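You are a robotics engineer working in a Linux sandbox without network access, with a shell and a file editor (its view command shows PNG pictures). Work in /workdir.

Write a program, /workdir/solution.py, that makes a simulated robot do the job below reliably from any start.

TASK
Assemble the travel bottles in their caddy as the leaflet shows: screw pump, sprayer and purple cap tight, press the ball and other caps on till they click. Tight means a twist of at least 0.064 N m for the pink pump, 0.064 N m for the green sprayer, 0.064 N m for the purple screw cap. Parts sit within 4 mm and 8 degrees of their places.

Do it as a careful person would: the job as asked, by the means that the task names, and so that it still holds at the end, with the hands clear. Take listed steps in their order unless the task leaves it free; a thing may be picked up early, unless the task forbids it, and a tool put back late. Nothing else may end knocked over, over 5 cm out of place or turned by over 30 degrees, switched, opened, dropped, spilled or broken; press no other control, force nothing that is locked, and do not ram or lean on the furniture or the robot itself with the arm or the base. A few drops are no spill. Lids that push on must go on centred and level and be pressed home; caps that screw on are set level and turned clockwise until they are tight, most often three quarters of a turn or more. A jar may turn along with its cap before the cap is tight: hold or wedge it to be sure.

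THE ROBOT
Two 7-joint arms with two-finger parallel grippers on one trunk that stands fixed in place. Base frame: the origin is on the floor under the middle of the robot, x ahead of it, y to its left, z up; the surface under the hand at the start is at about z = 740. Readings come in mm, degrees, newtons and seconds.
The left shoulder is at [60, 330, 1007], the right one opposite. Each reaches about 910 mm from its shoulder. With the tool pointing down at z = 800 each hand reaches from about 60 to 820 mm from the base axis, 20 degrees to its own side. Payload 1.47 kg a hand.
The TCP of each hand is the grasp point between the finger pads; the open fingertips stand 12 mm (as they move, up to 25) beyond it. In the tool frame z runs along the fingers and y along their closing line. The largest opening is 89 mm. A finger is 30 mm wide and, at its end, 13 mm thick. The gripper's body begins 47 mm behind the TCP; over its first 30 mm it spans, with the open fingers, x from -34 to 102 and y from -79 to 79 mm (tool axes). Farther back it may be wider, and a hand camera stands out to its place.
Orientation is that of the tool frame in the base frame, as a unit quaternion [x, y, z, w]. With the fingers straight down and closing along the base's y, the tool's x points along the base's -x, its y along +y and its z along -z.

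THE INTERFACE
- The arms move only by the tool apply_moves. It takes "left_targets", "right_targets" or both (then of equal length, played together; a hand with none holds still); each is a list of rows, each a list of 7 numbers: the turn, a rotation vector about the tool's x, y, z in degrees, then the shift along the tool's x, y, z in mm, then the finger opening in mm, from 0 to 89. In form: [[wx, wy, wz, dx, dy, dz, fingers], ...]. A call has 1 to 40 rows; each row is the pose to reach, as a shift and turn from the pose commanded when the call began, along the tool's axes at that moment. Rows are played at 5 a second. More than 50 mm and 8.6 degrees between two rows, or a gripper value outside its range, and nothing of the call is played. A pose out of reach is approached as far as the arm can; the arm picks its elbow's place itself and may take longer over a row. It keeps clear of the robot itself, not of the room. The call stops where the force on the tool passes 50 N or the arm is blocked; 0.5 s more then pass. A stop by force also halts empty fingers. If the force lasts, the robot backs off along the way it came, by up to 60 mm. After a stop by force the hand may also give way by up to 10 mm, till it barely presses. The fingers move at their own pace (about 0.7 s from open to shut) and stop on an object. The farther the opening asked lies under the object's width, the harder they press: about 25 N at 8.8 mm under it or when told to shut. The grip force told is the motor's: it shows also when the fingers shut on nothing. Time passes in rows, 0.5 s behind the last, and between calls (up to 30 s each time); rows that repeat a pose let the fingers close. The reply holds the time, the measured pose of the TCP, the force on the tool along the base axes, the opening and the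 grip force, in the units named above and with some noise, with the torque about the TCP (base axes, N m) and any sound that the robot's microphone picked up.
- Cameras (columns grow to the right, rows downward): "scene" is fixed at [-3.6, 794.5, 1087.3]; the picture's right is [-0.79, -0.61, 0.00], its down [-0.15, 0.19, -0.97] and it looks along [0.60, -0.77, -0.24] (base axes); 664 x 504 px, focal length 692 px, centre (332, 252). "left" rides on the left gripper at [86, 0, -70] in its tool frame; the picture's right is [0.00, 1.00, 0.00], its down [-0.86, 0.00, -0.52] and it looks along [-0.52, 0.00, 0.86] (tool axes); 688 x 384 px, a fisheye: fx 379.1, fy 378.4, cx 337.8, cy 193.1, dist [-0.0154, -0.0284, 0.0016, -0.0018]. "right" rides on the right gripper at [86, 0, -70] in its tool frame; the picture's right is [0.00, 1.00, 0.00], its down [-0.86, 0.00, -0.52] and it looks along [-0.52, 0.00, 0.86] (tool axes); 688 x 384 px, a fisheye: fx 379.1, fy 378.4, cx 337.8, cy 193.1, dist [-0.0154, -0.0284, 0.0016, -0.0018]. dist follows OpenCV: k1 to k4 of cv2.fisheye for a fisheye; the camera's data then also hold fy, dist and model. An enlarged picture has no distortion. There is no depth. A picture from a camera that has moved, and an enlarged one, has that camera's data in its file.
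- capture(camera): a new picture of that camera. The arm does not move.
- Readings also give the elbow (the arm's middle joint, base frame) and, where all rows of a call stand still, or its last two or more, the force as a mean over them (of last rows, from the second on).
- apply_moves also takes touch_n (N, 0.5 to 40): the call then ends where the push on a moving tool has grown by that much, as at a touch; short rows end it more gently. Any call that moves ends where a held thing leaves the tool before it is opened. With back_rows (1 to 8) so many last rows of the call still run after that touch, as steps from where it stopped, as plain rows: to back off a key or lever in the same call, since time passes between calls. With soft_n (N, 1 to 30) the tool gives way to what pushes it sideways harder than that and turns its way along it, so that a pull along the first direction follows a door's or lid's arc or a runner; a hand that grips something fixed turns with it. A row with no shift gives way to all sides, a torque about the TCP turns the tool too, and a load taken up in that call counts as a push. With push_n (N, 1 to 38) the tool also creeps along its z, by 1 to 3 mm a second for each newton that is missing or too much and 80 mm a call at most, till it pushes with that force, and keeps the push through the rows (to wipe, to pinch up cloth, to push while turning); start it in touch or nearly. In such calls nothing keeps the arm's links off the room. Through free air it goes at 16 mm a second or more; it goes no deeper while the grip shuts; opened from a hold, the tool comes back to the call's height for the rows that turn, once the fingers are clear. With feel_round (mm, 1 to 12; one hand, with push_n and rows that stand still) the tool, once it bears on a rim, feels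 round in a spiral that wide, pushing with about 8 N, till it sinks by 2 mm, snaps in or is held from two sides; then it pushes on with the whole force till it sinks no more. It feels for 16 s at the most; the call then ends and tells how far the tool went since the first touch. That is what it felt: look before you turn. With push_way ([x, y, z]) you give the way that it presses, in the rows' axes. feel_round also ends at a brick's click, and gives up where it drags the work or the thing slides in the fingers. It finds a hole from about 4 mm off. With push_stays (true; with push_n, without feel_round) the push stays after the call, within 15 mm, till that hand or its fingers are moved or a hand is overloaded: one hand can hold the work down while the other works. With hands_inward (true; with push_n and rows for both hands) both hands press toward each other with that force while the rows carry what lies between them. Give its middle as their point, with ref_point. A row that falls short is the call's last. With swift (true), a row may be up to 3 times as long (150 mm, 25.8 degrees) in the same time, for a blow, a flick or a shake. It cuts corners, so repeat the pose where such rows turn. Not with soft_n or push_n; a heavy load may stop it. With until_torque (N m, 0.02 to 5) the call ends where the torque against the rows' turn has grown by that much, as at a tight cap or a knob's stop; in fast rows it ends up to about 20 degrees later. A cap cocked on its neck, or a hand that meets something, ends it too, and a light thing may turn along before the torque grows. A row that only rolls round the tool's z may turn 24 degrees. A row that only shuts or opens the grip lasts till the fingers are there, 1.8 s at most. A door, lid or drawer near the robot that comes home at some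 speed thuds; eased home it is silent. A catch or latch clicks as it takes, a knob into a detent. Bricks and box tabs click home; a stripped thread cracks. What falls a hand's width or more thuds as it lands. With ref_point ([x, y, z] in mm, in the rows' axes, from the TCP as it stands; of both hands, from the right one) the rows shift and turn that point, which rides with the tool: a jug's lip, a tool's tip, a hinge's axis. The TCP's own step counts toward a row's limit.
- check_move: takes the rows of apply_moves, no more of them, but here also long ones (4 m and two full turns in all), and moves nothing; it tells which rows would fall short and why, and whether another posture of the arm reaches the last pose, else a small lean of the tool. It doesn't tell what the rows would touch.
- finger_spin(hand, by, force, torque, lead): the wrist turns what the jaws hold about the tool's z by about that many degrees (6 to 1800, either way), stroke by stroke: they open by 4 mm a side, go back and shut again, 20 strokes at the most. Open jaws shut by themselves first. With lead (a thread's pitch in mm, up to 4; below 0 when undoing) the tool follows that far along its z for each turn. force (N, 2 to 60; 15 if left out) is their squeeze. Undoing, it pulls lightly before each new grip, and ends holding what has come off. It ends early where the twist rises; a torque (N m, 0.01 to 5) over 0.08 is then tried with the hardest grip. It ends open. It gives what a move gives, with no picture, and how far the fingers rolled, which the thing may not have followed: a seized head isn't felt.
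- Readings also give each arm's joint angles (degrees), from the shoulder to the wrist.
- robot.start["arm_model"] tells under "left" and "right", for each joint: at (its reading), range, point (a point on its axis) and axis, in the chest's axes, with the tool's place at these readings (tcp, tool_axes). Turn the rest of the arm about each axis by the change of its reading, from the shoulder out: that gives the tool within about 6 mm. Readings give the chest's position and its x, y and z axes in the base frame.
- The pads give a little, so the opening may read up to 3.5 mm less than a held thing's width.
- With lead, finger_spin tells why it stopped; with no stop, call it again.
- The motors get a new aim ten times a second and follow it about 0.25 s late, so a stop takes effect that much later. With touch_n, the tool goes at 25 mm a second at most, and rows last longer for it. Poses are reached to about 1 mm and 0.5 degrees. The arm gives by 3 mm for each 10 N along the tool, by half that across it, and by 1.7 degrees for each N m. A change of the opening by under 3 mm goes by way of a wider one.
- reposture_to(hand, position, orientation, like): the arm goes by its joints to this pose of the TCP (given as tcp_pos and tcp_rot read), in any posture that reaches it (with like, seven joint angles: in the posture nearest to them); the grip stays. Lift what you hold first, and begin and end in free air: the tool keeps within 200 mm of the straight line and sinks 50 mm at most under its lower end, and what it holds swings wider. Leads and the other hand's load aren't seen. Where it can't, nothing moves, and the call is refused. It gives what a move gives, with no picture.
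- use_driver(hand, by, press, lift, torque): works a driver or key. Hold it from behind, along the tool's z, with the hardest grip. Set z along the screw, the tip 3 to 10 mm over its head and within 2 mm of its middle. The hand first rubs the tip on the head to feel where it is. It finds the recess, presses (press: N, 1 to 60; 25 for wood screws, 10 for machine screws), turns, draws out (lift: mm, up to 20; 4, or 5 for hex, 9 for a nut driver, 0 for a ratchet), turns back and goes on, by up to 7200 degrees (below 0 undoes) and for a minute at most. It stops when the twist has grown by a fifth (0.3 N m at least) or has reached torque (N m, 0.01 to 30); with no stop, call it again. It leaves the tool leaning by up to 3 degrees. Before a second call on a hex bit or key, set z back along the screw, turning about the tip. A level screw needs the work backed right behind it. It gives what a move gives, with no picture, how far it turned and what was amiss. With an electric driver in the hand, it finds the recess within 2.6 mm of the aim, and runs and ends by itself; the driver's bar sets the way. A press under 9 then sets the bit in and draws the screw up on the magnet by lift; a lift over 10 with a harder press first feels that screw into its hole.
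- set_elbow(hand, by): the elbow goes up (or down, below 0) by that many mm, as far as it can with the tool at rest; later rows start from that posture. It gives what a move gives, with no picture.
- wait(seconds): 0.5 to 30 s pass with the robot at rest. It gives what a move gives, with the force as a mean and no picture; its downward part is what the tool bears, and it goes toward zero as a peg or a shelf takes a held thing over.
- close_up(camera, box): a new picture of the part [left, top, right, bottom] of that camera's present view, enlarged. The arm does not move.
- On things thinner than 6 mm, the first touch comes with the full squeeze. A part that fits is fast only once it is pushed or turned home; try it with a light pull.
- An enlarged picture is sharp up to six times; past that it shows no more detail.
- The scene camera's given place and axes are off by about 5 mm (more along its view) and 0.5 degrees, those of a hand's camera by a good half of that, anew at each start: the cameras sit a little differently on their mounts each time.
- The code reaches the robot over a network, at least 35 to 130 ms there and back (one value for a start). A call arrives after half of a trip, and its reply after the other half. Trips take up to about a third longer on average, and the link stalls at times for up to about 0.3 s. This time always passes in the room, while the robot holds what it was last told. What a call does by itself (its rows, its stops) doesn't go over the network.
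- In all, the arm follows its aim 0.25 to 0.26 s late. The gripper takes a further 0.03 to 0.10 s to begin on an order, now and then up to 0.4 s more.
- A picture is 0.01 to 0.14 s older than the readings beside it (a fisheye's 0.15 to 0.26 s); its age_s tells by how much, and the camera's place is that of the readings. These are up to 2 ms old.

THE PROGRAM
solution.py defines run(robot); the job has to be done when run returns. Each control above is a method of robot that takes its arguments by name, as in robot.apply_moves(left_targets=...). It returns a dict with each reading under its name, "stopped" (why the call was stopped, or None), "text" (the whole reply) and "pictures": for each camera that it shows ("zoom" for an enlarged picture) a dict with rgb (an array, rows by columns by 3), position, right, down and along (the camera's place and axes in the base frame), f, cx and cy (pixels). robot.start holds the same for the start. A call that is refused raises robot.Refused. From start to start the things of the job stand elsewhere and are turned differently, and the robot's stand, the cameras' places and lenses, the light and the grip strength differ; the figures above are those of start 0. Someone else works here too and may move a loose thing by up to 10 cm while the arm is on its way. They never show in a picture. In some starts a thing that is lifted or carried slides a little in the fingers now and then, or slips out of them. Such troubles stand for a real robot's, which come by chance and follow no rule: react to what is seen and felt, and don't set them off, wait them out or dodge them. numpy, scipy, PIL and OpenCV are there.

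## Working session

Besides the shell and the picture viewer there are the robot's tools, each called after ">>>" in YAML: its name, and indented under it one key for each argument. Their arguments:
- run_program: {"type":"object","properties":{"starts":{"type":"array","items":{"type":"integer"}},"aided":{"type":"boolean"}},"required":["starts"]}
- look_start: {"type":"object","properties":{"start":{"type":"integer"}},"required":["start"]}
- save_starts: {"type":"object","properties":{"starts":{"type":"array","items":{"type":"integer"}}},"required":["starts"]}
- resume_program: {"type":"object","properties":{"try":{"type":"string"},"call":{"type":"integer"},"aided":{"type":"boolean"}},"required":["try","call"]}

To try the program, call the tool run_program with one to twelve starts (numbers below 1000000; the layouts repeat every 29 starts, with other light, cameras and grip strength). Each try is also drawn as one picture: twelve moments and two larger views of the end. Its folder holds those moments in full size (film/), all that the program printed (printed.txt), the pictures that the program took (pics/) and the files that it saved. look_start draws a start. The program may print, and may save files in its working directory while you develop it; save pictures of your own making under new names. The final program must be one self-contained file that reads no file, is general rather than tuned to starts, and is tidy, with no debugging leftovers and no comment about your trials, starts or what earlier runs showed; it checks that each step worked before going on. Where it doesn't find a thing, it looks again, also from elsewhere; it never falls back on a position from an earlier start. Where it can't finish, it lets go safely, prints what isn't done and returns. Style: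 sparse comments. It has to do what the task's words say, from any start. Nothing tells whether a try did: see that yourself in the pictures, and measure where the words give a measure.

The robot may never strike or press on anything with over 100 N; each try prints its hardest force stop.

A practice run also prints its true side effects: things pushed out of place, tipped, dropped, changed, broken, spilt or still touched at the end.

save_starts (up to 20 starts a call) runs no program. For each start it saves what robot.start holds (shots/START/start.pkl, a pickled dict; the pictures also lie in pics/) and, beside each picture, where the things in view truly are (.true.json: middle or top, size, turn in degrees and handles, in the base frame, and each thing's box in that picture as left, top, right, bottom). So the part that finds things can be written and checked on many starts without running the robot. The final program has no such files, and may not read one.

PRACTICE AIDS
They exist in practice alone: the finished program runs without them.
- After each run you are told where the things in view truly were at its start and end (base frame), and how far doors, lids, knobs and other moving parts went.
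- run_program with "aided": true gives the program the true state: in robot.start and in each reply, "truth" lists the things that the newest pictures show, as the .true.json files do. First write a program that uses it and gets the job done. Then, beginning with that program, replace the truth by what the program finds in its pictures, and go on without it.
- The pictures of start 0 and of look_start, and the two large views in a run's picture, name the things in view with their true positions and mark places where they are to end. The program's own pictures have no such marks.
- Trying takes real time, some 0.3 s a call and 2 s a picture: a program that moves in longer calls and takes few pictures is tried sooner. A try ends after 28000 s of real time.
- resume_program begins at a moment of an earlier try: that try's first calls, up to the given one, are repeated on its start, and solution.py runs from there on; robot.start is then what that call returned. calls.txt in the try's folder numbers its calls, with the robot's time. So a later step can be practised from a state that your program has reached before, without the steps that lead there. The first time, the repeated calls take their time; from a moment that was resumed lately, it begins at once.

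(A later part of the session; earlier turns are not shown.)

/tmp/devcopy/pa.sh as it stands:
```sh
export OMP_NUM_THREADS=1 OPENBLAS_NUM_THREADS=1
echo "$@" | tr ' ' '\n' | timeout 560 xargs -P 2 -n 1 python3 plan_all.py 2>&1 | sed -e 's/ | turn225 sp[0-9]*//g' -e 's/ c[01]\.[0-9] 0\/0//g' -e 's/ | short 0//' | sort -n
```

```bash
cd /workdir/dev; cat p5_scene.py
```

```text
def votes(views, colour, points):
    """The share of the views that see a colour at each point."""
    seen = [view.clear(points) for view in views]
    return sum(view.share(colour, points) * s for view, s in zip(views, seen)) / (sum(seen) + 0.5)


def best_views(views, point, others, count=5):
    usable = [v for v in views if v.clear(point + lattice(20, 20)).mean() > 0.7
              and not any(t.hides(v.eye, point[None] + 8 * UP)[0] for t in others)]
    return sorted(usable, key=lambda v: v.pixel_size(point))[:count]


def yawed(angles):
    return turn(np.multiply.outer(np.asarray(angles, float), UP))


def tipped(tilt, step, span=360.0):
    return [upright(np.cos(np.radians(tilt)) * UP + np.sin(np.radians(tilt)) * h)
            for h in heading(np.arange(0.0, span, step))]


FLAT = dict(shift=(20.0, 20.0, 0.01), twist=(0.01, 0.01, 10.0))


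class Scene:
    """Where everything is; a thing that is in a hand or not yet found has no place."""

    def __init__(self):
        self.board, self.rack, self.caddy = make_board(), make_rack(), make_caddy()
        self.leaflet, self.basket, self.shirt = make_leaflet(), make_basket(), make_shirt()
        self.steps = make_steps()
        self.parts = sum(self.steps, [])
        self.mounted, self.whites = [], None

    @property
    def table(self):
        return self.board.p[2] - 8.0

    @property
    def wall(self):
        """The y of the wall and window beyond the table's left end."""
        return 550.0 if self.board.p is None else self.board.p[1] + 650.0

    def furniture(self):
        return [t for t in (self.leaflet, self.basket, self.shirt, self.rack) if t.p is not None]

    def things(self, *without):
        names = [t.name for t in without]
        return [t for t in (*self.furniture(), self.caddy, *self.parts) if t.p is not None and t.name not in names]

    def loose(self):
        return [part for part in self.parts if part not in self.mounted]

    def stack(self, cup):
        return [part for part in self.mounted if part.cup == cup]

    def foot(self, cup):
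        stack = self.stack(cup)
        return stack[0].p if stack else self.caddy.point([CUPS[cup], 0.0, 4.0])

    def seat(self, part):
        return part.at(self.foot(part.cup) + part.rest * UP, np.eye(3))

    def headroom(self, part):
        """How far over its seat a part is clear of what it goes on."""
        below = max(t.point(t.corners)[:, 2].max() for t in (self.caddy, *self.stack(part.cup)))
        return max(35.0, below + 16.0 - self.seat(part).p[2] - part.corners[:, 2].min())

    def inset(self, points):
        """How far points lie inside the board's edge."""
        x, y, _ = np.moveaxis(abs(self.board.local(points)), -1, 0)
        return np.minimum(280.0 - x, 140.0 - y)

    def floor(self, points):
        return self.table + 8.0 * (self.inset(points) > -1.0)

    def room(self, points, p, R, things, far=16.0):
        """For each tool pose, how near the points that ride with the tool come to anything."""
        if not len(p):
            return np.zeros(0)
        world = (p[:, None] + points @ R.swapaxes(1, 2)).astype(np.float32)
        low, high = world.min((0, 1)) - far, world.max((0, 1)) + far
        gaps = np.minimum(2.0 * (world[..., 2] - self.floor(world)) - 1.5, far)
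        for thing in things:
            if (thing.centre + thing.size > low).all() and (thing.centre - thing.size < high).all():
                gaps = np.minimum(gaps, thing.gap(world, far))
        return gaps.min(1)

    def field(self, step, height):
        """A grid over the board and its surroundings."""
        return self.board.point(np.stack(np.broadcast_arrays(*np.ogrid[-420:420:step, -260:290:step], height), -1))

    def find_board(self, views):
        grid = np.stack(np.broadcast_arrays(*np.ogrid[150:900:5, -550:600:5], TABLE + 8.0), -1)
        felt = ndimage.binary_opening(votes(views, 'felt', grid) > 0.4, iterations=2)
        labels, count = ndimage.label(ndimage.binary_dilation(felt, iterations=4))
        if not count:
            raise Trouble('the board is not in sight')
        spots = grid[felt & (labels == np.bincount(labels[felt]).argmax())][:, :2]
        centre, (a, b), slant = cv2.minAreaRect(spots.astype(np.float32))
        yaw = (slant if a > b else slant + 90.0) % 180.0 - 180.0
        self.board.p, self.board.R = np.array([*centre, TABLE + 8.0]), yawed(yaw)
        fit(self.board, views, (30, 15, 8, 4), **FLAT)

    def find_furniture(self, views):
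        fit(self.board, views, (8, 4), **FLAT)
        for thing, offset, yaw in ((self.leaflet, (235, 20, -8), 0), (self.basket, (90, 475, -8), 0),
                                   (self.shirt, (40, -495, -8), 0)):
            thing.p, thing.R = self.board.p + offset, yawed(yaw)
            found = sweep(thing, views, yawed(np.arange(-20, 21, 5)), lattice(80, 10), 8.0)
            fit(found, views, (12, 8, 4), **FLAT)
            thing.p, thing.R = found.p, found.R
        self.rack.p, self.rack.R = self.board.point([160, 85, 0]), self.board.R

    def find_rack(self, views):
        near, tried = best_views(views, self.rack.centre, []), []
        for span, step, slant in ((24, 4, 8), (104, 8, 32)):
            turns = yawed(np.arange(-slant, slant + 1, step)) @ self.rack.R
            found = sweep(self.rack, near, turns, lattice(span, step), 3.0)
            tried.append((fit(found, near, (5, 3, 2), **FLAT), found))
            if tried[0][0] > 0.35:
                break
        score, found = max(tried, key=lambda pair: pair[0])
        if score < 0.2:
            raise Trouble('the rack is not in sight')
        self.rack.p, self.rack.R = found.p, found.R

    def outside(self, points, things, margin):
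        return np.min([t.gap(points, margin + 1) for t in things], 0) > margin

    def find_caddy(self, views):
        grid = self.field(4, 9.0)
        free = self.outside(grid - 7 * UP, self.furniture(), 0.0)
        probes = [(x, y, 'white') for x in (-86, -30, 30, 86) for y in (-21, 21)]
        probes += [(x + dx, -25, colour) for colour, x in CUPS.items() for dx in (-7, 7)]
        maps = {c: ndimage.maximum_filter(votes(views, c, grid) * free, 2) for c in ('white', *CUPS)}
        turns = yawed(np.arange(0, 360, 4))
        scores = np.array([sum(np.roll(maps[c], -np.round((R @ [x, y, 0])[:2] / 4).astype(int), (0, 1))
                               for x, y, c in probes) for R in turns])
        k, *cell = np.unravel_index(scores.argmax(), scores.shape)
        self.shift_caddy(grid[tuple(cell)] - 9 * UP, self.board.R @ turns[k])
        near = best_views(views, self.caddy.centre, self.furniture(), 6)
        whole = joined([self.caddy, *self.mounted])
        whole = sweep(whole, near, yawed([-3, 0, 3]) @ whole.R, lattice(8, 2), 1.5)
        self.shift_caddy(whole.p, whole.R)
        self.check_caddy(near)
        for bottle in self.steps[0]:
            if self.stack(bottle.cup) == [bottle] and likeness(bottle, near, self.things(bottle), 2.0) < 0.2:
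                self.mounted.remove(bottle)

    def shift_caddy(self, p, R):
        for part in self.mounted:
            part.p = p + R @ self.caddy.local(part.p)
        self.caddy.p, self.caddy.R = p, R

    def check_caddy(self, views, cup=None, doubtful=()):
        """Fits the caddy with all that it holds, then the bottle in one cup."""
        carried = [part for part in self.mounted if part not in doubtful]
        whole = joined([self.caddy, *carried])
        if fit(whole, views, others=[*doubtful, *self.things(self.caddy, *self.mounted)], **FLAT) < 0.25:
            raise Trouble('the caddy is not where it was')
        self.shift_caddy(whole.p, whole.R)
        parts = [part for part in carried if part.cup == cup]
        if parts:
            stack = joined(parts)
            if fit(stack, views, (2.5, 1.5, 1), (2, 2, 0.01), 0.01, [*doubtful, *self.things(*parts)]) < 0.25:
                raise Trouble(f'the {parts[0].name} is not in its cup')
            shift = stack.p - parts[0].p
            for part in self.stack(cup):
                part.p = part.p + shift

    def sits(self, part, foot):
        offset = part.p - foot
        return np.hypot(*offset[:2]) < 4 and angle(part.axis, UP) < 8 and part.home - 4 < offset[2] < part.rest + 3.5

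    def check_mounted(self, views, part, decisive=True):
        """Fits a part that has been put on; returns how high it sits over the cup's floor."""
        self.check_caddy(views, part.cup, [part])
        foot = self.caddy.point([CUPS[part.cup], 0.0, 4.0]) if part.kind == 'bottle' else self.foot(part.cup)
        scores = {}
        for reaches in ((3, 2, 1.5), (7, 5, 3, 1.5)):
            twin = part.at(part.p, np.eye(3))
            scores[twin] = fit(twin, views, reaches, (0.3, 0.3, 8), 2, self.things(part))
        twin = max(scores, key=scores.get)
        if scores[twin] < 0.2 or not self.sits(twin, foot):
            if decisive and not part.engaged:
                self.mounted.remove(part)
            raise Trouble(f'the {part.name} does not sit right')
        if part.kind != 'bottle':
            part.p = np.array([*foot[:2], twin.p[2]])
        return twin.p[2] - foot[2]

    def in_holder(self, part):
        return part.kind == 'ball' and np.linalg.norm(part.p - self.rack.point(HOLDER)) < 6

    def check_loose(self, views, part):
        """Fits a part that stands or lies about; one view only tells how it has moved over the table."""
        others, expected = self.things(part), part.centre
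        if self.in_holder(part):
            whole = joined([self.rack, part])
            fit(whole, views, (4, 2.5, 1.5), (3, 3, 0.01), (0.01, 0.01, 0.3), self.things(part, self.rack))
            part.p = whole.point(HOLDER)
            there = likeness(part, views, [self.rack.at(whole.p, whole.R)], 1.5) > 0.17
        elif len(views) == 1:
            there = fit(part, views, (4, 2.5, 1.5), (4, 4, 0.01), (0.01, 0.01, 3), others) > 0.21
        else:
            fit(part, views, others=others)
            self.settle(views, part)
            there = likeness(part, views, others) > 0.28
        if not there:
            part.missed.append(expected)
            raise Trouble(f'the {part.name} is not where it was')

    def settle(self, views, part):
        """Picks the likeliest way for a part to rest, and tells its ends apart."""
        others, rivals = self.things(part), []
        if part.kind == 'ball':
            rivals = [part.at(part.point(22.0 * UP), upright(-part.axis))]
        if part.kind == 'cap':  # about as tall as wide: one that stands may pass for one that lies
            guesses = self.guesses(part, np.array([*part.centre[:2], self.floor(part.centre)]), views)
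            rivals = [twin for _, twin in guesses if abs(twin.axis @ part.axis) < 0.85]
        for twin in rivals:
            fit(twin, views, others=others)
        best = max([part, *rivals], key=lambda t: (0.8 + 0.2 * self.square(views, t)) * likeness(t, views, others))
        part.p, part.R = best.p, best.R
        if part.kind == 'cap':
            ends = part.point([[0.0, 0.0, 0.0], [0.0, 0.0, part.corners[:, 2].max()]])
            doubt = 1.2 if part.axis[2] > 0.7 else 0.5 * (part.handled and best is part)
            if self.hollow(views, part, ends[1], part.axis) - self.hollow(views, part, ends[0], -part.axis) > doubt:
                part.p, part.R = ends[1], upright(-part.axis)

    def square(self, views, part):
        """Stands or lays a part flat on the surface, if the views allow it."""
        lying = part.kind != 'bottle' and abs(part.axis[2]) < 0.4
        if part.kind == 'pump' or not lying and part.axis[2] < 0.9:
            return False
        R = upright(part.axis * [1, 1, 0] if lying else UP)
        twin = part.at(part.centre - R @ part.middle, R)
        twin.p[2] = self.floor(twin.centre) + lying * part.radius
        others, sunk = self.things(part), abs(twin.centre[2] - part.centre[2])
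        score = fit(twin, views, (2.5, 1.5), (5, 5, 0.3), (0.01, 0.01, 10), others)
        if sunk > 4 or angle(twin.axis, part.axis) > 6 and score < 0.9 * likeness(part, views, others):
            return False
        part.p, part.R = twin.p, twin.R
        return True

    def hollow(self, views, part, end, normal):
        """Evidence from enlarged views that an end of a cap is open: its top shows as a plain disc, or glares."""
        grid = lattice(13, 0.25).reshape(105, 105, 3)
        points, evidence = end + grid @ part.R.T, 0.0
        probes = points[20:-20:8, 20:-20:8].reshape(-1, 3)
        for view in views:
            hidden = np.any([~view.clear(probes), *(t.hides(view.eye, probes) for t in self.things(part))], 0)
            if view.dist is None and unit(view.eye - end) @ normal > 0.3 and hidden.mean() < 0.15:
                patch = np.dstack([view.sample(channel, points) for channel in cv2.split(view.logs())])
                slopes = np.array(np.gradient(cv2.GaussianBlur(patch, (0, 0), 1.4)[::2, ::2], 0.5, axis=(0, 1)))
                slope = np.sqrt((slopes ** 2).sum((0, 3)))
                least = min(np.percentile(slope[np.linalg.norm(grid[::2, ::2] - shift, axis=-1) < 10], 80)
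                            for shift in lattice(2.5, 0.5))
                glare = np.mean(patch.min(-1)[np.linalg.norm(grid, axis=-1) < 9] > np.log(190.0))
                evidence += -1.0 if glare > 0.12 else np.clip((least - 0.145) / 0.04, -1, 1)
        return evidence

    def spots(self, views, colour):
        """Places where the views agree on a colour, outside all that is known."""
        grid = np.array([self.field(5, height) for height in ((2.0, 10.0) if colour == 'white' else (4.0, 15.0, 40.0))])
        agreed = votes(views, colour, grid) * self.outside(grid, self.things(), 2.0)
        if colour == 'white':  # much else is white: only a small blob counts, and not what was there at first
            if self.whites is None:
                self.whites = ndimage.maximum_filter(agreed, (1, 3, 3))
            agreed *= self.outside(grid[0], self.things(), 3.0)
            agreed -= np.maximum(ndimage.percentile_filter(agreed, 75, (1, 9, 9)), 0.7 * self.whites)
        agreed = ndimage.gaussian_filter(agreed, (0, 1, 1)).max(0)
        agreed *= (agreed == ndimage.maximum_filter(agreed, 3)) & self.outside(grid[1], self.furniture(), 5.0)
        spots = []
        while agreed.max() > 0.3 and len(spots) < 6:
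            p = grid[0][np.unravel_index(agreed.argmax(), agreed.shape)]
            agreed[np.linalg.norm(grid[0] - p, axis=-1) < 20] = 0
            spots.append(np.array([*p[:2], self.floor(p)]))
        return spots

    def guesses(self, part, spot, views):
        """The part, fitted to the views in each of the ways it may rest near the spot."""
        radius = part.radius
        ways = {'bottle': [([np.eye(3)], 30.5), (tipped(88, 30), radius + 2), (tipped(45, 45), 36.0)],
                'pump': [(tipped(95, 20), radius), (tipped(120, 20), radius + 4)],
                'cap': [([np.eye(3)], 14.0), (tipped(90, 30), radius)],
                'ball': [([np.eye(3)], 11.0), (tipped(90, 30), radius)]}[part.kind]
        found = []
        for turns, height in ways:
            start = part.at(spot + height * UP - part.middle, np.eye(3))
            twin = sweep(start, views[:4], turns, lattice(radius, radius / 3, (-3.0, 3.0)), 2.5)
            found.append((fit(twin, views, (7, 4, 2.5)), twin))
        return found

    def find_parts(self, views, wanted):
        for part in wanted:
            part.p = None
        for colour in dict.fromkeys(part.colour for part in wanted):
            spots = self.spots(views, colour)
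            for part in (part for part in wanted if part.colour == colour):
                self.find_part(views, part, spots)

    def find_part(self, views, part, spots):
        """Takes the best fit near one of the spots; a place where a close look found nothing counts for less."""
        known, tried = self.things(), []
        for spot in spots if part.kind != 'ball' or part.handled or part.missed else ():
            near = best_views(views, spot + 10 * UP, self.furniture())
            if near and self.outside(spot + 12 * UP, known, -4.0):
                tried += self.guesses(part, spot, near)
        tried = [(score, twin) for score, twin in tried if self.outside(twin.centre, known, 4.0)
                 and twin.point(twin.corners)[:, 2].min() > self.table - 5]
        if part.handled:
            twin = self.seat(part)
            tried.append((fit(twin, best_views(views, twin.centre, []), (7, 4, 2.5), others=known), twin))
        if part.kind == 'ball':
            tried.append((0.3, part.at(self.rack.point(HOLDER), np.eye(3))))
        tried = [(score * 0.6 ** sum(np.linalg.norm(twin.centre - p) < 12 for p in part.missed), twin)
                 for score, twin in tried if score > 0.2]
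        if tried:
            twin = max(tried, key=lambda pair: pair[0])[1]
            part.p, part.R = twin.p, twin.R
            if not self.in_holder(part):
                near = best_views(views, part.centre, self.furniture(), 8)
                fit(part, near, (3, 2, 1.5), others=[*self.mounted])
                self.settle(near, part)

    def shelves(self, part, arms):
        """Ways for a part to come down on the freest spots of the board."""
        grid = self.field(20, 0.0).reshape(-1, 3)
        grid = grid[self.inset(grid) > 40]
        room = np.min([t.gap(grid + 10 * UP, 100.0) for t in self.things(part)], 0)
        score = room - np.max([np.linalg.norm((grid - arm.shoulder)[:, :2], axis=1) for arm in arms], 0).clip(520) / 4
        for spot in part.shelved:
            score[np.linalg.norm(grid - spot, axis=1) < 60] -= 40
        places = []
        for _ in range(3):
            spot = grid[score.argmax()]
            score[np.linalg.norm(grid - spot, axis=1) < 70] = -np.inf
            places += [part.at(spot, np.eye(3))] * (part.kind != 'pump')
            height = part.radius + 4.0 * (part.kind != 'ball')
            places += [part.at(spot + height * UP - R @ part.middle, R) for R in tipped(90, 45)]
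        return places
```

```bash
cd /workdir/dev; cat p2_shapes.py p6_plan.py
```

```text
def within(points, low, high):
    x, y, z = np.moveaxis(points, -1, 0)
    return (x > low[0]) & (x < high[0]) & (y > low[1]) & (y < high[1]) & (z > low[2]) & (z < high[2])


class Solid:
    """A convex piece of a thing. 'dark' and 'light' are flat marks, such as a mouth; no colour means not looked for."""

    def __init__(self, colour, corners):
        self.colour, self.corners = colour, np.array(corners, float)
        self.planes = np.unique(ConvexHull(self.corners).equations.round(4), axis=0)
        self.low, self.high = self.corners.min(0), self.corners.max(0)

    def gap(self, points, far):
        """Distance of points from the piece, up to far; negative inside."""
        gaps = np.full(points.shape[:-1], far, np.float32)
        near = within(points, self.low - far, self.high + far)
        gaps[near] = np.minimum((points[near] @ self.planes[:, :3].T + self.planes[:, 3]).max(-1), far)
        return gaps

    def hit(self, eye, rays):
        rate = rays @ self.planes[:, :3].T + 1e-12
        t = -(self.planes[:, :3] @ eye + self.planes[:, 3]) / rate
        enter, leave = np.where(rate < 0, t, 0.0).max(-1), np.where(rate > 0, t, np.inf).min(-1)
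        return np.where(enter < leave, enter, np.inf)

    def outline(self, eye, spacing):
        """Points of the silhouette as seen from eye, and their outward normals."""
        d = self.corners - eye
        along = unit(unit(d).mean(0))
        a = unit(cross(along, np.array([0.31, 0.83, 0.46])))
        flat = d @ np.array([a, cross(along, a)]).T / np.maximum(d @ along, 1.0)[:, None]
        order = cv2.convexHull(flat.astype(np.float32), returnPoints=False)[:, 0]
        start, edge = d[order], d[np.roll(order, -1)] - d[order]
        normal = cross(edge, start)
        length = np.linalg.norm(normal, axis=1) / np.linalg.norm(start, axis=1)
        normal = unit(normal) * np.sign(-normal @ along)[:, None]
        ends = np.cumsum(length)
        count = int(ends[-1] / spacing) + 4
        s = (np.arange(count) + 0.5) * ends[-1] / count
        k = np.searchsorted(ends, s)
        return eye + start[k] + edge[k] * (1 - (ends[k] - s) / length[k])[:, None], normal[k]


def round_solid(colour, *rings, at=(0.0, 0.0)):
    circle = ring(1.005, 15.0)
    return Solid(colour, np.concatenate([circle * r + [*at, z] for z, r in rings]))


def disc(colour, z, r, at=(0.0, 0.0)):
    return round_solid(colour, (z - 0.05, r), (z + 0.05, r), at=at)


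def box(colour, xs, ys, zs):
    return Solid(colour, [(x, y, z) for x in xs for y in ys for z in zs])


def rounded_rectangle(half_x, half_y, radius, z):
    directions = ring(1.0, 22.5, 11.25)
    return np.sign(directions) * [half_x - radius, half_y - radius, 0] + directions * radius + z * UP


class Thing:
    """A rigid thing; p and R place its own frame, whose z is up when it stands as it should."""

    def __init__(self, name, solids, spacing=2.5):
        self.name, self.solids, self.spacing = name, solids, spacing
        self.body = [s for s in solids if s.colour not in ('dark', 'light')]
        self.corners = np.concatenate([s.corners for s in self.body])
        self.middle = (self.corners.min(0) + self.corners.max(0)) / 2
        self.size = np.linalg.norm(self.corners - self.middle, axis=1).max()
        self.p, self.R = None, np.eye(3)

    @property
    def axis(self):
        return self.R[:, 2]

    @property
    def centre(self):
        return self.point(self.middle)

    def point(self, local):
        return self.p + np.asarray(local, float) @ self.R.T

    def local(self, points):
        return (points - self.p) @ self.R

    def at(self, p, R):
        twin = copy.copy(self)
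        twin.p, twin.R = np.array(p, float), R
        return twin

    def gap(self, points, far=20.0):
        corners = self.point(self.corners)
        gaps = np.full(points.shape[:-1], far, np.float32)
        near = within(points, corners.min(0) - far, corners.max(0) + far)
        if near.any():
            local = self.local(points[near])
            gaps[near] = np.min([s.gap(local, far) for s in self.body], 0)
        return gaps

    def hit(self, eye, points):
        """For the ray to each point: where it meets the thing (1 is at the point), and the colour there."""
        rays = points - eye
        if np.linalg.norm(cross(unit(rays), self.centre - eye), axis=-1).min(initial=np.inf) > self.size:
            return np.full(len(points), np.inf), np.full(len(points), -1)
        t = np.array([s.hit(self.local(eye), rays @ self.R) for s in self.body])
        return t.min(0), np.array([LAYERS.index(s.colour) if s.colour else -1 for s in self.body])[t.argmin(0)]

    def hides(self, eye, points):
        return self.hit(eye, points)[0] < 0.99

    def outline(self, view, others=()):
        """The edges that show in a view: points, outward normals and the colour inside."""
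        eye = self.local(view.eye)
        solids = [s for s in self.solids if s.colour]
        pieces = [s.outline(eye, self.spacing) for s in solids]
        points, normals = (np.concatenate(column) for column in zip(*pieces))
        colours = np.repeat([LAYERS.index(s.colour) for s in solids], [len(p) for p, _ in pieces])
        rays = points + 0.8 * normals - eye
        shown = np.ones(len(points), bool)
        for solid in (s for s in self.body if s.colour):
            t = solid.hit(eye, rays)
            shown &= np.where(colours == LAYERS.index(solid.colour), np.isinf(t), t > 1 - 2.5 / np.linalg.norm(eye))
        points, normals = self.point(points), normals @ self.R.T
        shown &= view.clear(points)
        points, normals, colours = points[shown], normals[shown], colours[shown]
        nearest, backdrop = np.full(len(points), np.inf), np.full(len(points), -1)
        for other in others:
            t, colour = other.hit(view.eye, points + 0.8 * normals)
            nearest, backdrop = np.minimum(t, nearest), np.where(t < nearest, colour, backdrop)
        shown = (nearest > 0.99) & (backdrop != colours)
        return points[shown], normals[shown], colours[shown]


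def shell(xs, ys, zs, step):
    """Points on the faces of a box."""
    lines = [np.linspace(a, b, int(np.ceil(abs(b - a) / step)) + 1) for a, b in (xs, ys, zs)]
    grid = np.stack(np.meshgrid(*lines, indexing='ij'), -1)
    inner = np.zeros(grid.shape[:3], bool)
    inner[1:-1, 1:-1, 1:-1] = True
    return grid[~inner]


@functools.cache
def hand_points(opening, closing=0.0):
    """The surface of the closing fingers, the gripper, its camera and the wrist's room, in the tool frame."""
    tip, w = fingertip(opening), opening / 2
    wedge = shell((-15, 15), (0, 1), (0, 54), 7.5)
    rim = (wedge[:, 1] > 0) & ((abs(wedge[:, 0]) == 15) | (wedge[:, 2] == 0))
    x, share, depth = np.concatenate([wedge, wedge[rim] * [1, 0.5, 1]]).T
    wedge = np.column_stack([x, w - closing / 2 + share * (13.0 + closing / 2 + 0.41 * depth), tip - depth])
    finger = np.concatenate([wedge, shell((-15, 15), (w + 8, w + 35), (tip - 70, tip - 54), 15),
                             shell((-8, 8), (w + 20, w + 36), (-85, -42), 16),
                             shell((-12.5, 12.5), [w - closing / 2] * 2, (tip, tip), 2.5)])
    wrist = [ring(r, 10.0) + z * UP
             for z, r in ((-180, 70), (-195, 100), (-205, 125), (-230, 135), (-260, 135), (-290, 135))]
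    body = [shell((-34, 34), (-50, 50), (-160, -47), 23), shell((-55, -34), (-30, 30), (-118, -70), 16),
            shell((45, 102), (-15, 15), (-83, -57), 15)]
    return np.concatenate([finger, finger * [1, -1, 1], *body, *wrist])


class Holds:
    """Ways for a part to lie between the pads: its place and axes in the tool frame, and a cost."""

    def __init__(self, p, R, cost):
        self.p, self.R, self.cost = np.array(p), np.array(R), np.array(cost)

    @classmethod
    def present(cls, arm):
        """The hold that an arm has, with some play for a grip that came out a little deep."""
        return cls([arm.load.p + 2.0 * UP], [arm.load.R], [0.0])

    @classmethod
    def of(cls, part):
        tip, half = fingertip(2 * part.radius), (part.grip[1] - part.grip[0]) / 2
        step = max(2.5, half / 6)
        pad = shell((-15, 15), (part.radius, part.radius), (tip - 39, tip), 4.0)
        found = []
        for slant in SLANTS:
            R = turn([0.0, slant, 0.0]) @ DOWN_TOOL
            across, along = np.mgrid[-4:5, -8:9].reshape(2, -1, 1) * step
            middles = tip * UP + across * R[:, 0] + along * R[:, 2]
            x, _, z = np.moveaxis(middles[:, None] + np.arange(0.5 - half, half)[:, None] * R[:, 2], -1, 0)
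            bite = np.minimum(np.minimum(15.0 - abs(x), tip - z), z - tip + 37.0)
            length, bite = (bite > 1).sum(1), bite.max(1)
            origins = middles - R[:, 2] * np.mean(part.grip)
            fits = (length >= min(11, 1.2 * half)) & (bite >= np.clip(0.42 * part.radius, 2.4, 4.5))
            fits &= origins[:, 2] + (part.corners @ R[2]).min() > -42
            fits[fits] = part.at(np.zeros(3), R).gap(pad - origins[fits, None], 1.0).min(1, initial=1.0) > -0.5
            costs = 1.5 * (1 - np.minimum(length / min(2 * half, 22), 1)) + np.maximum(9 - bite, 0) / 6
            costs += abs(across[:, 0]) / 12 * abs(np.cos(np.radians(slant))) ** 4 + 0.4 * (slant != 0)
            costs -= 6.0 * (part.kind == 'ball')  # its places are all tight
            found += [(p, R, cost) for p, cost in zip(origins[fits], costs[fits])]
        return cls(*zip(*found))


def strain(arm, p, R):
    """A cost for tool poses that lean or come near the arm's limits."""
    lean = angle(R[:, :, 2], -UP)
    stretch, wrist = arm.stretch(p, R), abs(arm.wrist(p, R))
    spare = np.minimum(np.minimum(ARM_REACH - stretch, stretch - 200.0), p[:, 0] - 250.0 * R[:, 0, 2] - 160.0)
    across = np.linalg.norm((p - 150.0 * R[:, :, 2] - arm.shoulder * [1, -1, 1])[:, :2], axis=1)
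    cost = (lean / 45) ** 2 + np.maximum(50 - spare, 0) / 40 + (wrist / 140) ** 4 + np.maximum(280 - across, 0) / 60
    return np.where((lean > 60) | (spare < 5) | (wrist > 160), np.inf, cost)


class Stances:
    """The tool poses with which an arm has a part at a given place: one for each hold and each turn about its axis."""

    def __init__(self, scene, arm, part, holds, things, lift):
        self.scene, self.arm, self.part, self.things, self.lift = scene, arm, part, things, lift
        self.points = hand_points(part.spread, part.spread - 2 * part.radius)
        lying = abs(part.axis[2]) < 0.94
        level = unit(cross(UP, part.axis if lying else heading(arm.outward(part.p))))
        level = unit(level - (level @ part.axis) * part.axis)
        spins = yawed(np.arange(0, 360, 7.5 if lying else 15))
        frames = np.column_stack([cross(level, part.axis), level, part.axis]) @ spins
        self.R = frames[None] @ holds.R.swapaxes(1, 2)[:, None]
        self.p = part.p - np.einsum('hsij,hj->hsi', self.R, holds.p)
        self.way = unit(UP - self.R[..., 2:, 1] * self.R[..., 1])
        hull = self.points[ConvexHull(self.points).vertices]
        lowest = self.p[..., 2] + (self.R[..., 2, :] @ hull.T).min(-1)
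        open_ = (self.R[..., 2, 2] < -0.5) & (lowest > scene.floor(part.centre) + 1.4)
        self.cost = np.full(open_.shape, np.inf)
        if open_.any():
            p, R = self.p[open_], self.R[open_]
            self.cost[open_] = np.maximum(strain(arm, p, R), strain(arm, p + lift * self.way[open_], R))
        self.checked = np.zeros(len(self.cost), bool)

    def check(self, hold):
        """Adds the cost of tight places on the way in."""
        for offset in (0.0, 0.3, 0.6, 1.0):
            left = np.isfinite(self.cost[hold])
            if self.checked[hold] or not left.any():
                break
            p = self.p[hold, left] + offset * self.lift * self.way[hold, left]
            room = self.scene.room(self.points, p, self.R[hold, left], self.things, 7.0)
            tightness = (7.0 - room) / (6.0 if offset else 3.0) + 5.0 * (room < 1.3)
            self.cost[hold, left] += np.where(room < 0.0, np.inf, tightness)
        self.checked[hold] = True

    def pose(self, hold, spin=None):
        k = hold, self.cost[hold].argmin() if spin is None else spin
        return self.p[k], self.R[k], self.way[k] * self.lift

    def reached(self, hold, spin=None):
        """Asks the robot whether it reaches a pose; if not, strikes off all that are like it."""
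        p, R, back = self.pose(hold, spin)
        self.arm.job.make_room(self.arm)
        over = self.arm.drawn_in(np.array([*p[:2], max(self.arm.aim_p[2], p[2] + 80)]), R)
        if self.arm.can_follow(self.arm.path([(over, R), (p + back, R), (p, R)])):
            return True
        self.shun(R, np.inf)
        return False

    def shun(self, R, cost):
        self.cost[alike(self.R, R, 18.0)] += cost


def cheapest(holds, chains, limit=np.inf, confirm=True):
    """The best hold and chain of stances; a chain is all that one arm has to do with one hold."""
    while chains:
        totals = np.array([holds.cost + sum(s.cost.min(1) for s in chain) for chain in chains])
        k, hold = np.unravel_index(totals.argmin(), totals.shape)
        if not totals[k, hold] < limit:
            return None
        unchecked = [s for s in chains[k] if not s.checked[hold]]
        if unchecked:
            unchecked[0].check(hold)
        elif not confirm or all(s.reached(hold) for s in chains[k]):
            return totals[k, hold], hold, chains[k]
    return None
```

```bash
cd /workdir/dev; cat p4_things.py; cat pa.sh; cat pa0.txt pa1.txt | cut -c1-220 | head -40
```

```text
class Part(Thing):
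    """A round part. Its origin is the middle of its lower end (for a pump, of its collar).

    grip: the stretch of its axis that the fingers may hold; spread: their opening as they come and leave.
    entry, rest, home: its heights over the cup's floor where it begins to fit, sits loosely, and is fast."""

    def __init__(self, name, kind, colour, solids, radius, grip, heights, cup=None, screws=False):
        super().__init__(name, solids)
        self.kind, self.colour, self.cup, self.screws = kind, colour, cup or colour, screws
        self.radius, self.grip, self.spread = radius, grip, round(2 * radius + 10)
        self.entry, self.rest, self.home = heights
        self.tried, self.shelved, self.missed, self.handles = [], [], [], []
        self.handled = self.engaged = False
        rings = [solid.corners.reshape(-1, 24, 3)[:, ::3] for solid in self.body]
        self.skin = np.concatenate([np.linspace(a, b, int((b - a)[0, 2] / 8) + 2)
                                    for solid in rings for a, b in zip(solid, solid[1:])]).reshape(-1, 3)
        self.middle = np.mean(grip) * UP
        self.size = np.linalg.norm(self.corners - self.middle, axis=1).max()

    def shaded(self):
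        """The part as it looks between the fingers, where white shows only as a step in brightness."""
        solids = [Solid('grey' if s.colour in ('white', None) else s.colour, s.corners) for s in self.solids]
        twin = Thing(self.name, solids, 1.2)
        twin.middle = self.middle
        return twin.at(self.p, self.R)

    def drooped(self):
        """The part as it may come to rest once it is laid down; a pump sinks onto its head."""
        return self.at(self.p, upright(self.axis - 0.29 * UP)) if self.kind == 'pump' else self

    def variants(self):
        """The part as it is held to be put on, then as it may be held in tight places, only to be moved."""
        twins = [self]
        for margin in (10, 5):
            for radius, grip in [(self.radius, self.grip)] * (margin < 10) + self.handles:
                twins.append(self.at(self.p, self.R))
                twins[-1].radius, twins[-1].grip, twins[-1].spread = radius, grip, round(2 * radius + margin)
        return twins


def make_bottle(colour):
    solids = [round_solid(colour, (0, 16.5), (0.5, 17), (59, 17), (62, 14)), round_solid(colour, (62, 8.5), (76, 8.5)),
              disc('dark', 76, 6)]
    return Part(f'{colour} bottle', 'bottle', colour, solids, 17.0, (2.0, 59.0), (24.0, 0.0, 0.0))


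def make_pump(name, colour, head):
    solids = [round_solid(colour, (0, 12.5), (17.5, 12.5)), round_solid('white', (-50.5, 1.6), (-8, 1.6)),
              round_solid('white', (-9, 1.6), (-5.5, 3.4), (0, 3.4)), round_solid('white', (17.5, 9.6), (24.5, 9.6)),
              round_solid('white', (head[0], 6.2), (head[1], 6.2))]
    pump = Part(name, 'pump', colour, solids, 12.5, (0.0, 17.5), (76.0, 69.5, 64.3), screws=True)
    pump.handles = [(6.2, head), (1.6, (-50.0, -10.0))]
    return pump


def make_cap(name, colour, height, screws=False):
    solids = [round_solid(colour, (0, 12.5), (height - 1.5, 12.5), (height, 11.0)), disc('dark', 0, 10.0)]
    heights = (86.0, 70.0, 64.3) if screws else (88.8, 82.5, 81.8)
    return Part(name, 'cap', colour, solids, 12.5, (0.0, height - 1.5), heights, screws=screws)


def make_ball():
    solids = [round_solid('white', (7, 7.5), (15, 7.5), (18, 5.5)),
              round_solid('white', (0, 4.9), (1.5, 5.4), (7, 5.4)),
              round_solid(None, (18, 4.7), (19.8, 3.3), (21, 0.8))]
    return Part('roller ball', 'ball', 'white', solids, 7.5, (8.7, 14.3), (76.0, 71.0, 69.0), cup='purple')


def make_steps():
    """The parts, in the steps of the leaflet."""
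    return [[make_bottle(colour) for colour in CUPS],
            [make_pump('pink pump', 'pink', (31.0, 39.5)), make_pump('green sprayer', 'green', (24.5, 37.5))],
            [make_ball()], [make_cap('purple screw cap', 'purple', 31.0, screws=True)],
            [make_cap('green cap', 'green', 26.0), make_cap('pink cap', 'pink', 28.0)]]


def make_caddy():
    solids = [box('white', (-92, 92), (-28, 28), (0, 4))]
    for colour, x in CUPS.items():
        solids += [round_solid('white', (4, 21), (28, 21), at=(x, 0)),
                   box(colour, (x - 14, x + 14), (-26, -23), (4, 15)),
                   disc('light', 28, 21, at=(x, 0)), disc('dark', 28, 18, at=(x, 0))]
    caddy = Thing('caddy', solids, 3.5)
    caddy.radius, caddy.spread = 21.0, 52
    return caddy


def make_board():
    return Thing('board', [box('felt', (-277.0, 277.0), (-137.0, 137.0), (-0.2, 0.0))], 12.0)


def make_rack():
    return Thing('rack', [box('white', (-95.5, 95.5), (-28, 28), (0, 4)), box('wood', (-30, 88), (-20, 20), (60, 64)),
                          box('wood', (-30, -25), (-20, 20), (4, 60)), box('wood', (83, 88), (-20, 20), (4, 60)),
                          round_solid('wood', (4, 10), (18, 10), at=HOLDER[:2])], 4.0)


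def make_leaflet():
    tent = [(x, y, z) for y in (-210, 210) for x, z in ((0, 0), (96, 265), (192, 0))]
    return Thing('leaflet', [Solid('white', tent)], 12.0)


def make_basket():
    return Thing('basket', [Solid('white', np.concatenate([rounded_rectangle(150, 120, 25, 0),
                                                           rounded_rectangle(155, 125, 30, 90)])),
                            round_solid(None, (80, 95), (120, 80), (148, 40), at=(22, 8))], 12.0)


def make_shirt():
    return Thing('shirt', [box('lilac', (-172, 172), (-138, 138), (0, 39))], 12.0)


def upright(axis):
    """Axes of a round part whose own axis points the given way."""
    return turn(swing(UP, unit(axis) + [1e-6, 0, 0]))


def joined(things):
    """Several things as one, in the frame of the first."""
    first = things[0]
    solids = [Solid(s.colour, first.local(t.point(s.corners))) for t in things for s in t.solids]
    return Thing(first.name, solids, first.spacing).at(first.p, first.R)
export OMP_NUM_THREADS=1 OPENBLAS_NUM_THREADS=1
echo "$@" | tr ' ' '\n' | timeout 1500 xargs -P 2 -n 1 python3 plan_all.py 2>&1 | sed -e 's/ | turn225 sp[0-9]*//g' -e 's/ c[01]\.[0-9] 0\/0//g' -e 's/ | short 0//' | sort -n
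28 cpu29 DRAG 8 mm 0 deg short 5->0 | short 0 | pkB:l c0.0 0/0 | grB:l c0.0 0/0 | puB:l c0.0 0/0 | pk pump:l c5.2 45/45 | turn225 sp241 | gr sprayer:l c0.7 0/0 | DOWN | gr sprayer:r c4.2 55/35 | turn225 sp189 | ball:r c4
26 cpu15 short 0 | pkB:l c0.0 0/0 | grB:l c0.0 0/0 | puB:l c0.0 0/0 | pk pump:l c5.2 45/45 | turn225 sp177 | gr sprayer:r c6.1 45/45 | turn225 sp232 | ball:l c4.1 0/0 | pu cap:r c4.3 35/55 | turn225 sp281 | gr cap:l c1.1
27 cpu63 short 0 | pkB:r c0.1 0/0 | grB:l c0.0 0/0 | puB:l c0.0 0/0 | pk pump:l c5.1 45/45 | turn225 sp387 | gr sprayer:r c1.4 8/20 | DOWN | gr sprayer:l c4.3 55/35 | turn225 sp337 | ball:l c4.1 0/0 | pu cap:r c1.0 0/0 |
24 cpu27 short 0 | pkB:r c0.8 20/20 | grB:l c0.0 0/0 | puB:l c0.0 0/0 | pk pump:r c5.1 42/45 | turn225 sp161 | gr sprayer:r c0.6 6/10 | DOWN | gr sprayer:r c4.5 35/55 | turn225 sp138 | ball:r c4.1 0/0 | pu cap:r c1.0 0/0
25 cpu58 DRAG 37 mm 16 deg short 43->0 | short 0 | pkB:l c0.7 0/0 | grB:l c0.0 0/0 | puB:l c0.0 0/0 | pk pump:l c6.4 38/55 | turn225 sp16 | gr sprayer:r c2.3 20/20 | DOWN | gr sprayer:r c4.5 35/55 | turn225 sp61 | ball:r
23 cpu38 DRAG 12 mm 0 deg short 11->0 | short 0 | pkB:r c0.8 20/20 | puB:l c0.0 0/0 | grB:r c0.5 10/10 | DOWN | grB:l c3.3 45/45 | pk pump:r c6.9 45/45 | turn225 sp442 | gr sprayer:r c6.9 35/55 | turn225 sp395 | ball:l c
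22 cpu49 short 0 | pkB:l c0.0 0/0 | grB:r c0.0 0/0 | puB:l c0.4 0/0 | pk pump:l c2.8 6/10 | DOWN | pk pump:l c4.0 55/35 | turn225 sp246 | gr sprayer:l c0.7 0/0 | DOWN | gr sprayer:r c4.1 55/35 | turn225 sp220 | ball:l c4
21 cpu30 DRAG 20 mm 0 deg short 19->0 | short 0 | pkB:l c0.0 0/0 | grB:l c0.0 0/0 | puB:l c0.0 0/0 | pk pump:l c4.7 55/35 | turn225 sp167 | gr sprayer:r c1.3 8/20 | DOWN | gr sprayer:r c4.3 55/35 | turn225 sp208 | ball:r
19 cpu36 short 0 | pkB:l c0.0 0/0 | grB:r c0.0 0/0 | puB:l c0.0 0/0 | gr sprayer:l c5.3 45/45 | turn225 sp298 | pk pump:r c3.1 9/0 r6.2 | DOWN | pk pump:r c4.0 55/35 | turn225 sp311 | ball:l c4.1 0/0 | pu cap:l c1.0 0/0 
20 cpu51 short 0 | pkB:l c0.0 0/0 | grB:l c0.0 0/0 | puB:l c0.0 0/0 | pk pump:r c0.9 0/0 | DOWN | pk pump:l c4.0 55/35 | turn225 sp292 | gr sprayer:l c0.9 6/10 | DOWN | gr sprayer:r c4.3 55/35 | turn225 sp239 | ball:l c4
17 cpu29 short 0 | pkB:l c0.0 0/0 | grB:l c0.0 0/0 | puB:l c0.0 0/0 | gr sprayer:l c5.7 55/35 | turn225 sp113 | pk pump:l c0.7 0/0 | DOWN | pk pump:l c4.1 55/35 | turn225 sp146 | ball:l c4.3 0/0 | pu cap:l c1.0 0/0 | tur
18 cpu60 DRAG 8 mm 0 deg short 8->0 | short 0 | grB:l c0.0 0/0 | puB:l c0.0 0/0 | pkB:l c0.6 9/12 | DOWN | pkB:r c2.8 35/55 | pk pump:r c1.5 15/20 | DOWN | pk pump:l c4.4 55/35 | turn225 sp297 | gr sprayer:r c2.1 2/10 r6
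16 cpu30 short 0 | pkB:r c0.0 0/0 | grB:l c0.0 0/0 | puB:l c0.0 0/0 | pk pump:l c6.9 35/55 | turn225 sp227 | gr sprayer:r c1.5 9/10 | DOWN | gr sprayer:l c4.3 55/35 | turn225 sp239 | ball:l c4.1 0/0 | pu cap:l c1.0 0/0 |
14 cpu43 DRAG 8 mm 0 deg short 6->0 | short 0 | puB:l c3.8 38/55 | pkB:l c0.0 0/0 | grB:l c0.0 0/0 | pk pump:r c0.7 6/20 | DOWN | pk pump:l c4.1 55/35 | turn225 sp154 | gr sprayer:l c0.6 5/10 | DOWN | gr sprayer:l c4.0 5
15 cpu55 DRAG 16 mm 0 deg short 13->0 | short 0 | pkB:l c0.0 0/0 | grB:l c0.0 0/0 | puB:l c0.0 0/0 | pk pump:r c0.8 15/0 | DOWN | pk pump:l c4.1 55/35 | turn225 sp136 | gr sprayer:r c3.3 5/10 r6.2 | DOWN | gr sprayer:l c
13 cpu37 short 0 | pkB:l c0.0 0/0 | grB:l c0.0 0/0 | puB:r c0.0 0/0 | pk pump:r c7.3 49/45 | turn225 sp301 | gr sprayer:l c0.6 6/10 | DOWN | gr sprayer:r c4.2 55/35 | turn225 sp264 | ball:l c4.1 0/0 | pu cap:l c1.0 0/0 |
12 cpu41 DRAG 16 mm 0 deg short 16->0 | short 0 | pkB:l c0.0 0/0 | grB:l c0.0 0/0 | puB:l c0.0 0/0 | pk pump:r c0.6 9/10 | DOWN | pk pump:l c4.0 55/35 | turn225 sp280 | gr sprayer:r c2.4 15/20 | DOWN | gr sprayer:l c4.3 
11 cpu32 short 0 | pkB:l c0.0 0/0 | grB:l c0.8 20/20 | puB:l c0.0 0/0 | gr sprayer:l c5.6 45/45 | turn225 sp170 | pk pump:l c1.3 6/10 r1.6 | DOWN | pk pump:l c4.1 55/35 | turn225 sp118 | ball:l c4.1 0/0 | pu cap:l c1.0 0
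10 cpu48 DRAG 28 mm 0 deg short 25->0 | short 0 | pkB:r c0.8 20/20 | grB:l c0.0 0/0 | puB:l c0.0 0/0 | pk pump:l c2.4 9/20 | DOWN | pk pump:l c4.6 35/55 | turn225 sp336 | gr sprayer:r c1.0 0/0 | DOWN | gr sprayer:r c4.5 
9 cpu44 DRAG 24 mm 0 deg short 22->0 | short 0 | pkB:l c0.0 0/0 | grB:l c0.0 0/0 | puB:l c0.0 0/0 | gr sprayer:l c4.4 55/35 | turn225 sp244 | pk pump:l c0.8 27/10 | DOWN | pk pump:l c4.0 55/35 | turn225 sp275 | ball:l c4
8 cpu32 short 0 | pkB:l c0.0 0/0 | grB:l c0.0 0/0 | puB:l c0.0 0/0 | pk pump:r c7.0 35/55 | turn225 sp89 | gr sprayer:l c0.7 4/20 | DOWN | gr sprayer:r c4.2 55/35 | turn225 sp122 | ball:r c4.1 0/0 | pu cap:r c1.4 0/0 | t
7 cpu51 short 0 | pkB:r c0.0 0/0 | grB:l c0.0 0/0 | puB:l c0.0 0/0 | pk pump:l c1.2 11/20 | DOWN | pk pump:r c4.1 55/35 | turn225 sp139 | gr sprayer:r c0.8 21/0 r1.6 | DOWN | gr sprayer:r c4.0 55/35 | turn225 sp175 | bal
6 cpu64 DRAG 34 mm 0 deg short 11->0 | short 0 | grB:l c0.0 0/0 | puB:l c1.6 13/35 | pkB:l c1.4 21/20 | DOWN | pkB:l c2.7 35/55 | pk pump:r c0.9 11/20 | DOWN | pk pump:l c4.5 45/45 | turn225 sp174 | gr sprayer:l c0.5 6/1
5 cpu22 short 0 | pkB:l c0.0 0/0 | grB:l c0.0 0/0 | puB:l c0.0 0/0 | !!! no way to bring the pk pump to its place
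4 cpu22 short 0 | pkB:l c0.0 0/0 | grB:l c0.0 0/0 | puB:l c0.0 0/0 | pk pump:l c5.2 55/35 | turn225 sp175 | gr sprayer:r c4.9 55/35 | turn225 sp139 | ball:l c4.1 0/0 | pu cap:l c1.0 0/0 | turn225 sp162 | gr cap:r c1.1 0/
2 cpu32 DRAG 14 mm 0 deg short 11->0 | short 0 | pkB:l c0.8 20/20 | grB:l c0.0 0/0 | puB:l c0.0 0/0 | pk pump:r c3.3 8/10 r6.2 | DOWN | gr sprayer:l c6.9 60/45 | turn225 sp281 | pk pump:r c4.5 35/55 | turn225 sp335 | bal
3 cpu66 DRAG 12 mm 0 deg short 12->0 | short 0 | grB:l c0.0 0/0 | puB:r c0.6 0/0 | pkB:l c1.9 20/20 | DOWN | pkB:l c2.8 35/55 | pk pump:l c0.6 6/10 | DOWN | pk pump:l c4.0 55/35 | turn225 sp236 | gr sprayer:l c1.5 9/20 |
1 cpu30 short 0 | pkB:l c0.0 0/0 | grB:r c0.0 0/0 | puB:r c0.0 0/0 | pk pump:l c5.2 45/45 | turn225 sp242 | gr sprayer:r c5.2 45/45 | turn225 sp213 | ball:r c4.1 0/0 | pu cap:l c1.0 0/0 | turn225 sp176 | gr cap:l c1.1 0/
0 cpu57 DRAG 16 mm 0 deg short 16->0 | short 0 | pkB:l c0.0 0/0 | puB:l c0.0 0/0 | grB:l c0.5 12/10 | DOWN | grB:r c3.4 45/45 | pk pump:r c5.7 49/45 | turn225 sp328 | gr sprayer:r c1.1 10/10 | DOWN | gr sprayer:l c4.2 55
done
1 cpu15 short 0 | pkB:l c0.0 0/0 | grB:r c0.0 0/0 | puB:l c0.0 0/0 | pk pump:l c5.2 45/45 | turn225 sp242 | gr sprayer:r c5.2 45/45 | turn225 sp213 | ball:l c3.8 0/0 | pu cap:l c1.0 0/0 | turn225 sp176 | gr cap:l c1.1 0/
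3 cpu23 DRAG 4 mm 8 deg short 12->0 | short 0 | grB:l c0.0 0/0 | puB:r c0.9 0/0 | pkB:l c1.8 20/20 | DOWN | pkB:l c2.7 35/55 | pk pump:l c1.0 15/0 | DOWN | pk pump:l c4.8 55/35 | turn225 sp245 | gr sprayer:l c2.6 4/20 | 
5 cpu4 short 0 | pkB:l c0.0 0/0 | grB:l c0.0 0/0 | puB:l c0.0 0/0 | !!! no way to bring the pk pump to its place
7 cpu18 short 0 | pkB:l c0.0 0/0 | grB:l c0.0 0/0 | puB:l c0.0 0/0 | pk pump:l c2.7 5/20 | DOWN | pk pump:r c5.0 55/35 | turn225 sp138 | gr sprayer:r c4.2 15/20 | DOWN | gr sprayer:r c4.8 55/35 | turn225 sp176 | ball:r c
9 cpu6 DRAG 24 mm 0 deg short 22->0 | short 0 | pkB:l c0.0 0/0 | grB:l c0.0 0/0 | puB:l c0.0 0/0 | gr sprayer:r c4.7 55/35 | turn225 sp244 | !!! no way to bring the pk pump to its place
11 cpu22 short 0 | pkB:l c0.0 0/0 | grB:l c0.8 20/20 | puB:l c0.0 0/0 | gr sprayer:l c4.8 55/35 | turn225 sp170 | pk pump:l c4.2 4/0 | DOWN | pk pump:l c4.9 55/35 | turn225 sp118 | ball:l c3.8 0/0 | pu cap:l c1.0 0/0 | t
13 cpu27 short 0 | pkB:l c0.0 0/0 | grB:l c0.0 0/0 | puB:l c0.0 0/0 | pk pump:r c6.7 49/45 | turn225 sp301 | gr sprayer:l c0.8 16/0 | DOWN | gr sprayer:l c4.8 55/35 | turn225 sp264 | ball:l c3.8 0/0 | pu cap:l c1.0 0/0 |
15 cpu8 DRAG 16 mm 0 deg short 15->0 | short 0 | pkB:l c0.0 0/0 | grB:l c0.0 0/0 | puB:l c0.0 0/0 | pk pump:r c1.1 15/0 | DOWN | pk pump:l c4.9 55/35 | turn225 sp136 | !!! no way to bring the gr sprayer to its place
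17 cpu15 short 0 | pkB:l c0.0 0/0 | grB:l c0.0 0/0 | puB:l c0.0 0/0 | gr sprayer:l c4.9 55/35 | turn225 sp113 | pk pump:l c0.7 0/0 | DOWN | pk pump:l c4.9 55/35 | turn225 sp146 | ball:l c4.0 0/0 | pu cap:l c1.0 0/0 | tur
19 cpu4 short 0 | pkB:l c0.0 0/0 | grB:l c0.0 0/0 | puB:l c0.0 0/0 | gr sprayer:l c5.3 45/45 | turn225 sp298 | !!! no way to bring the pk pump to its place
```

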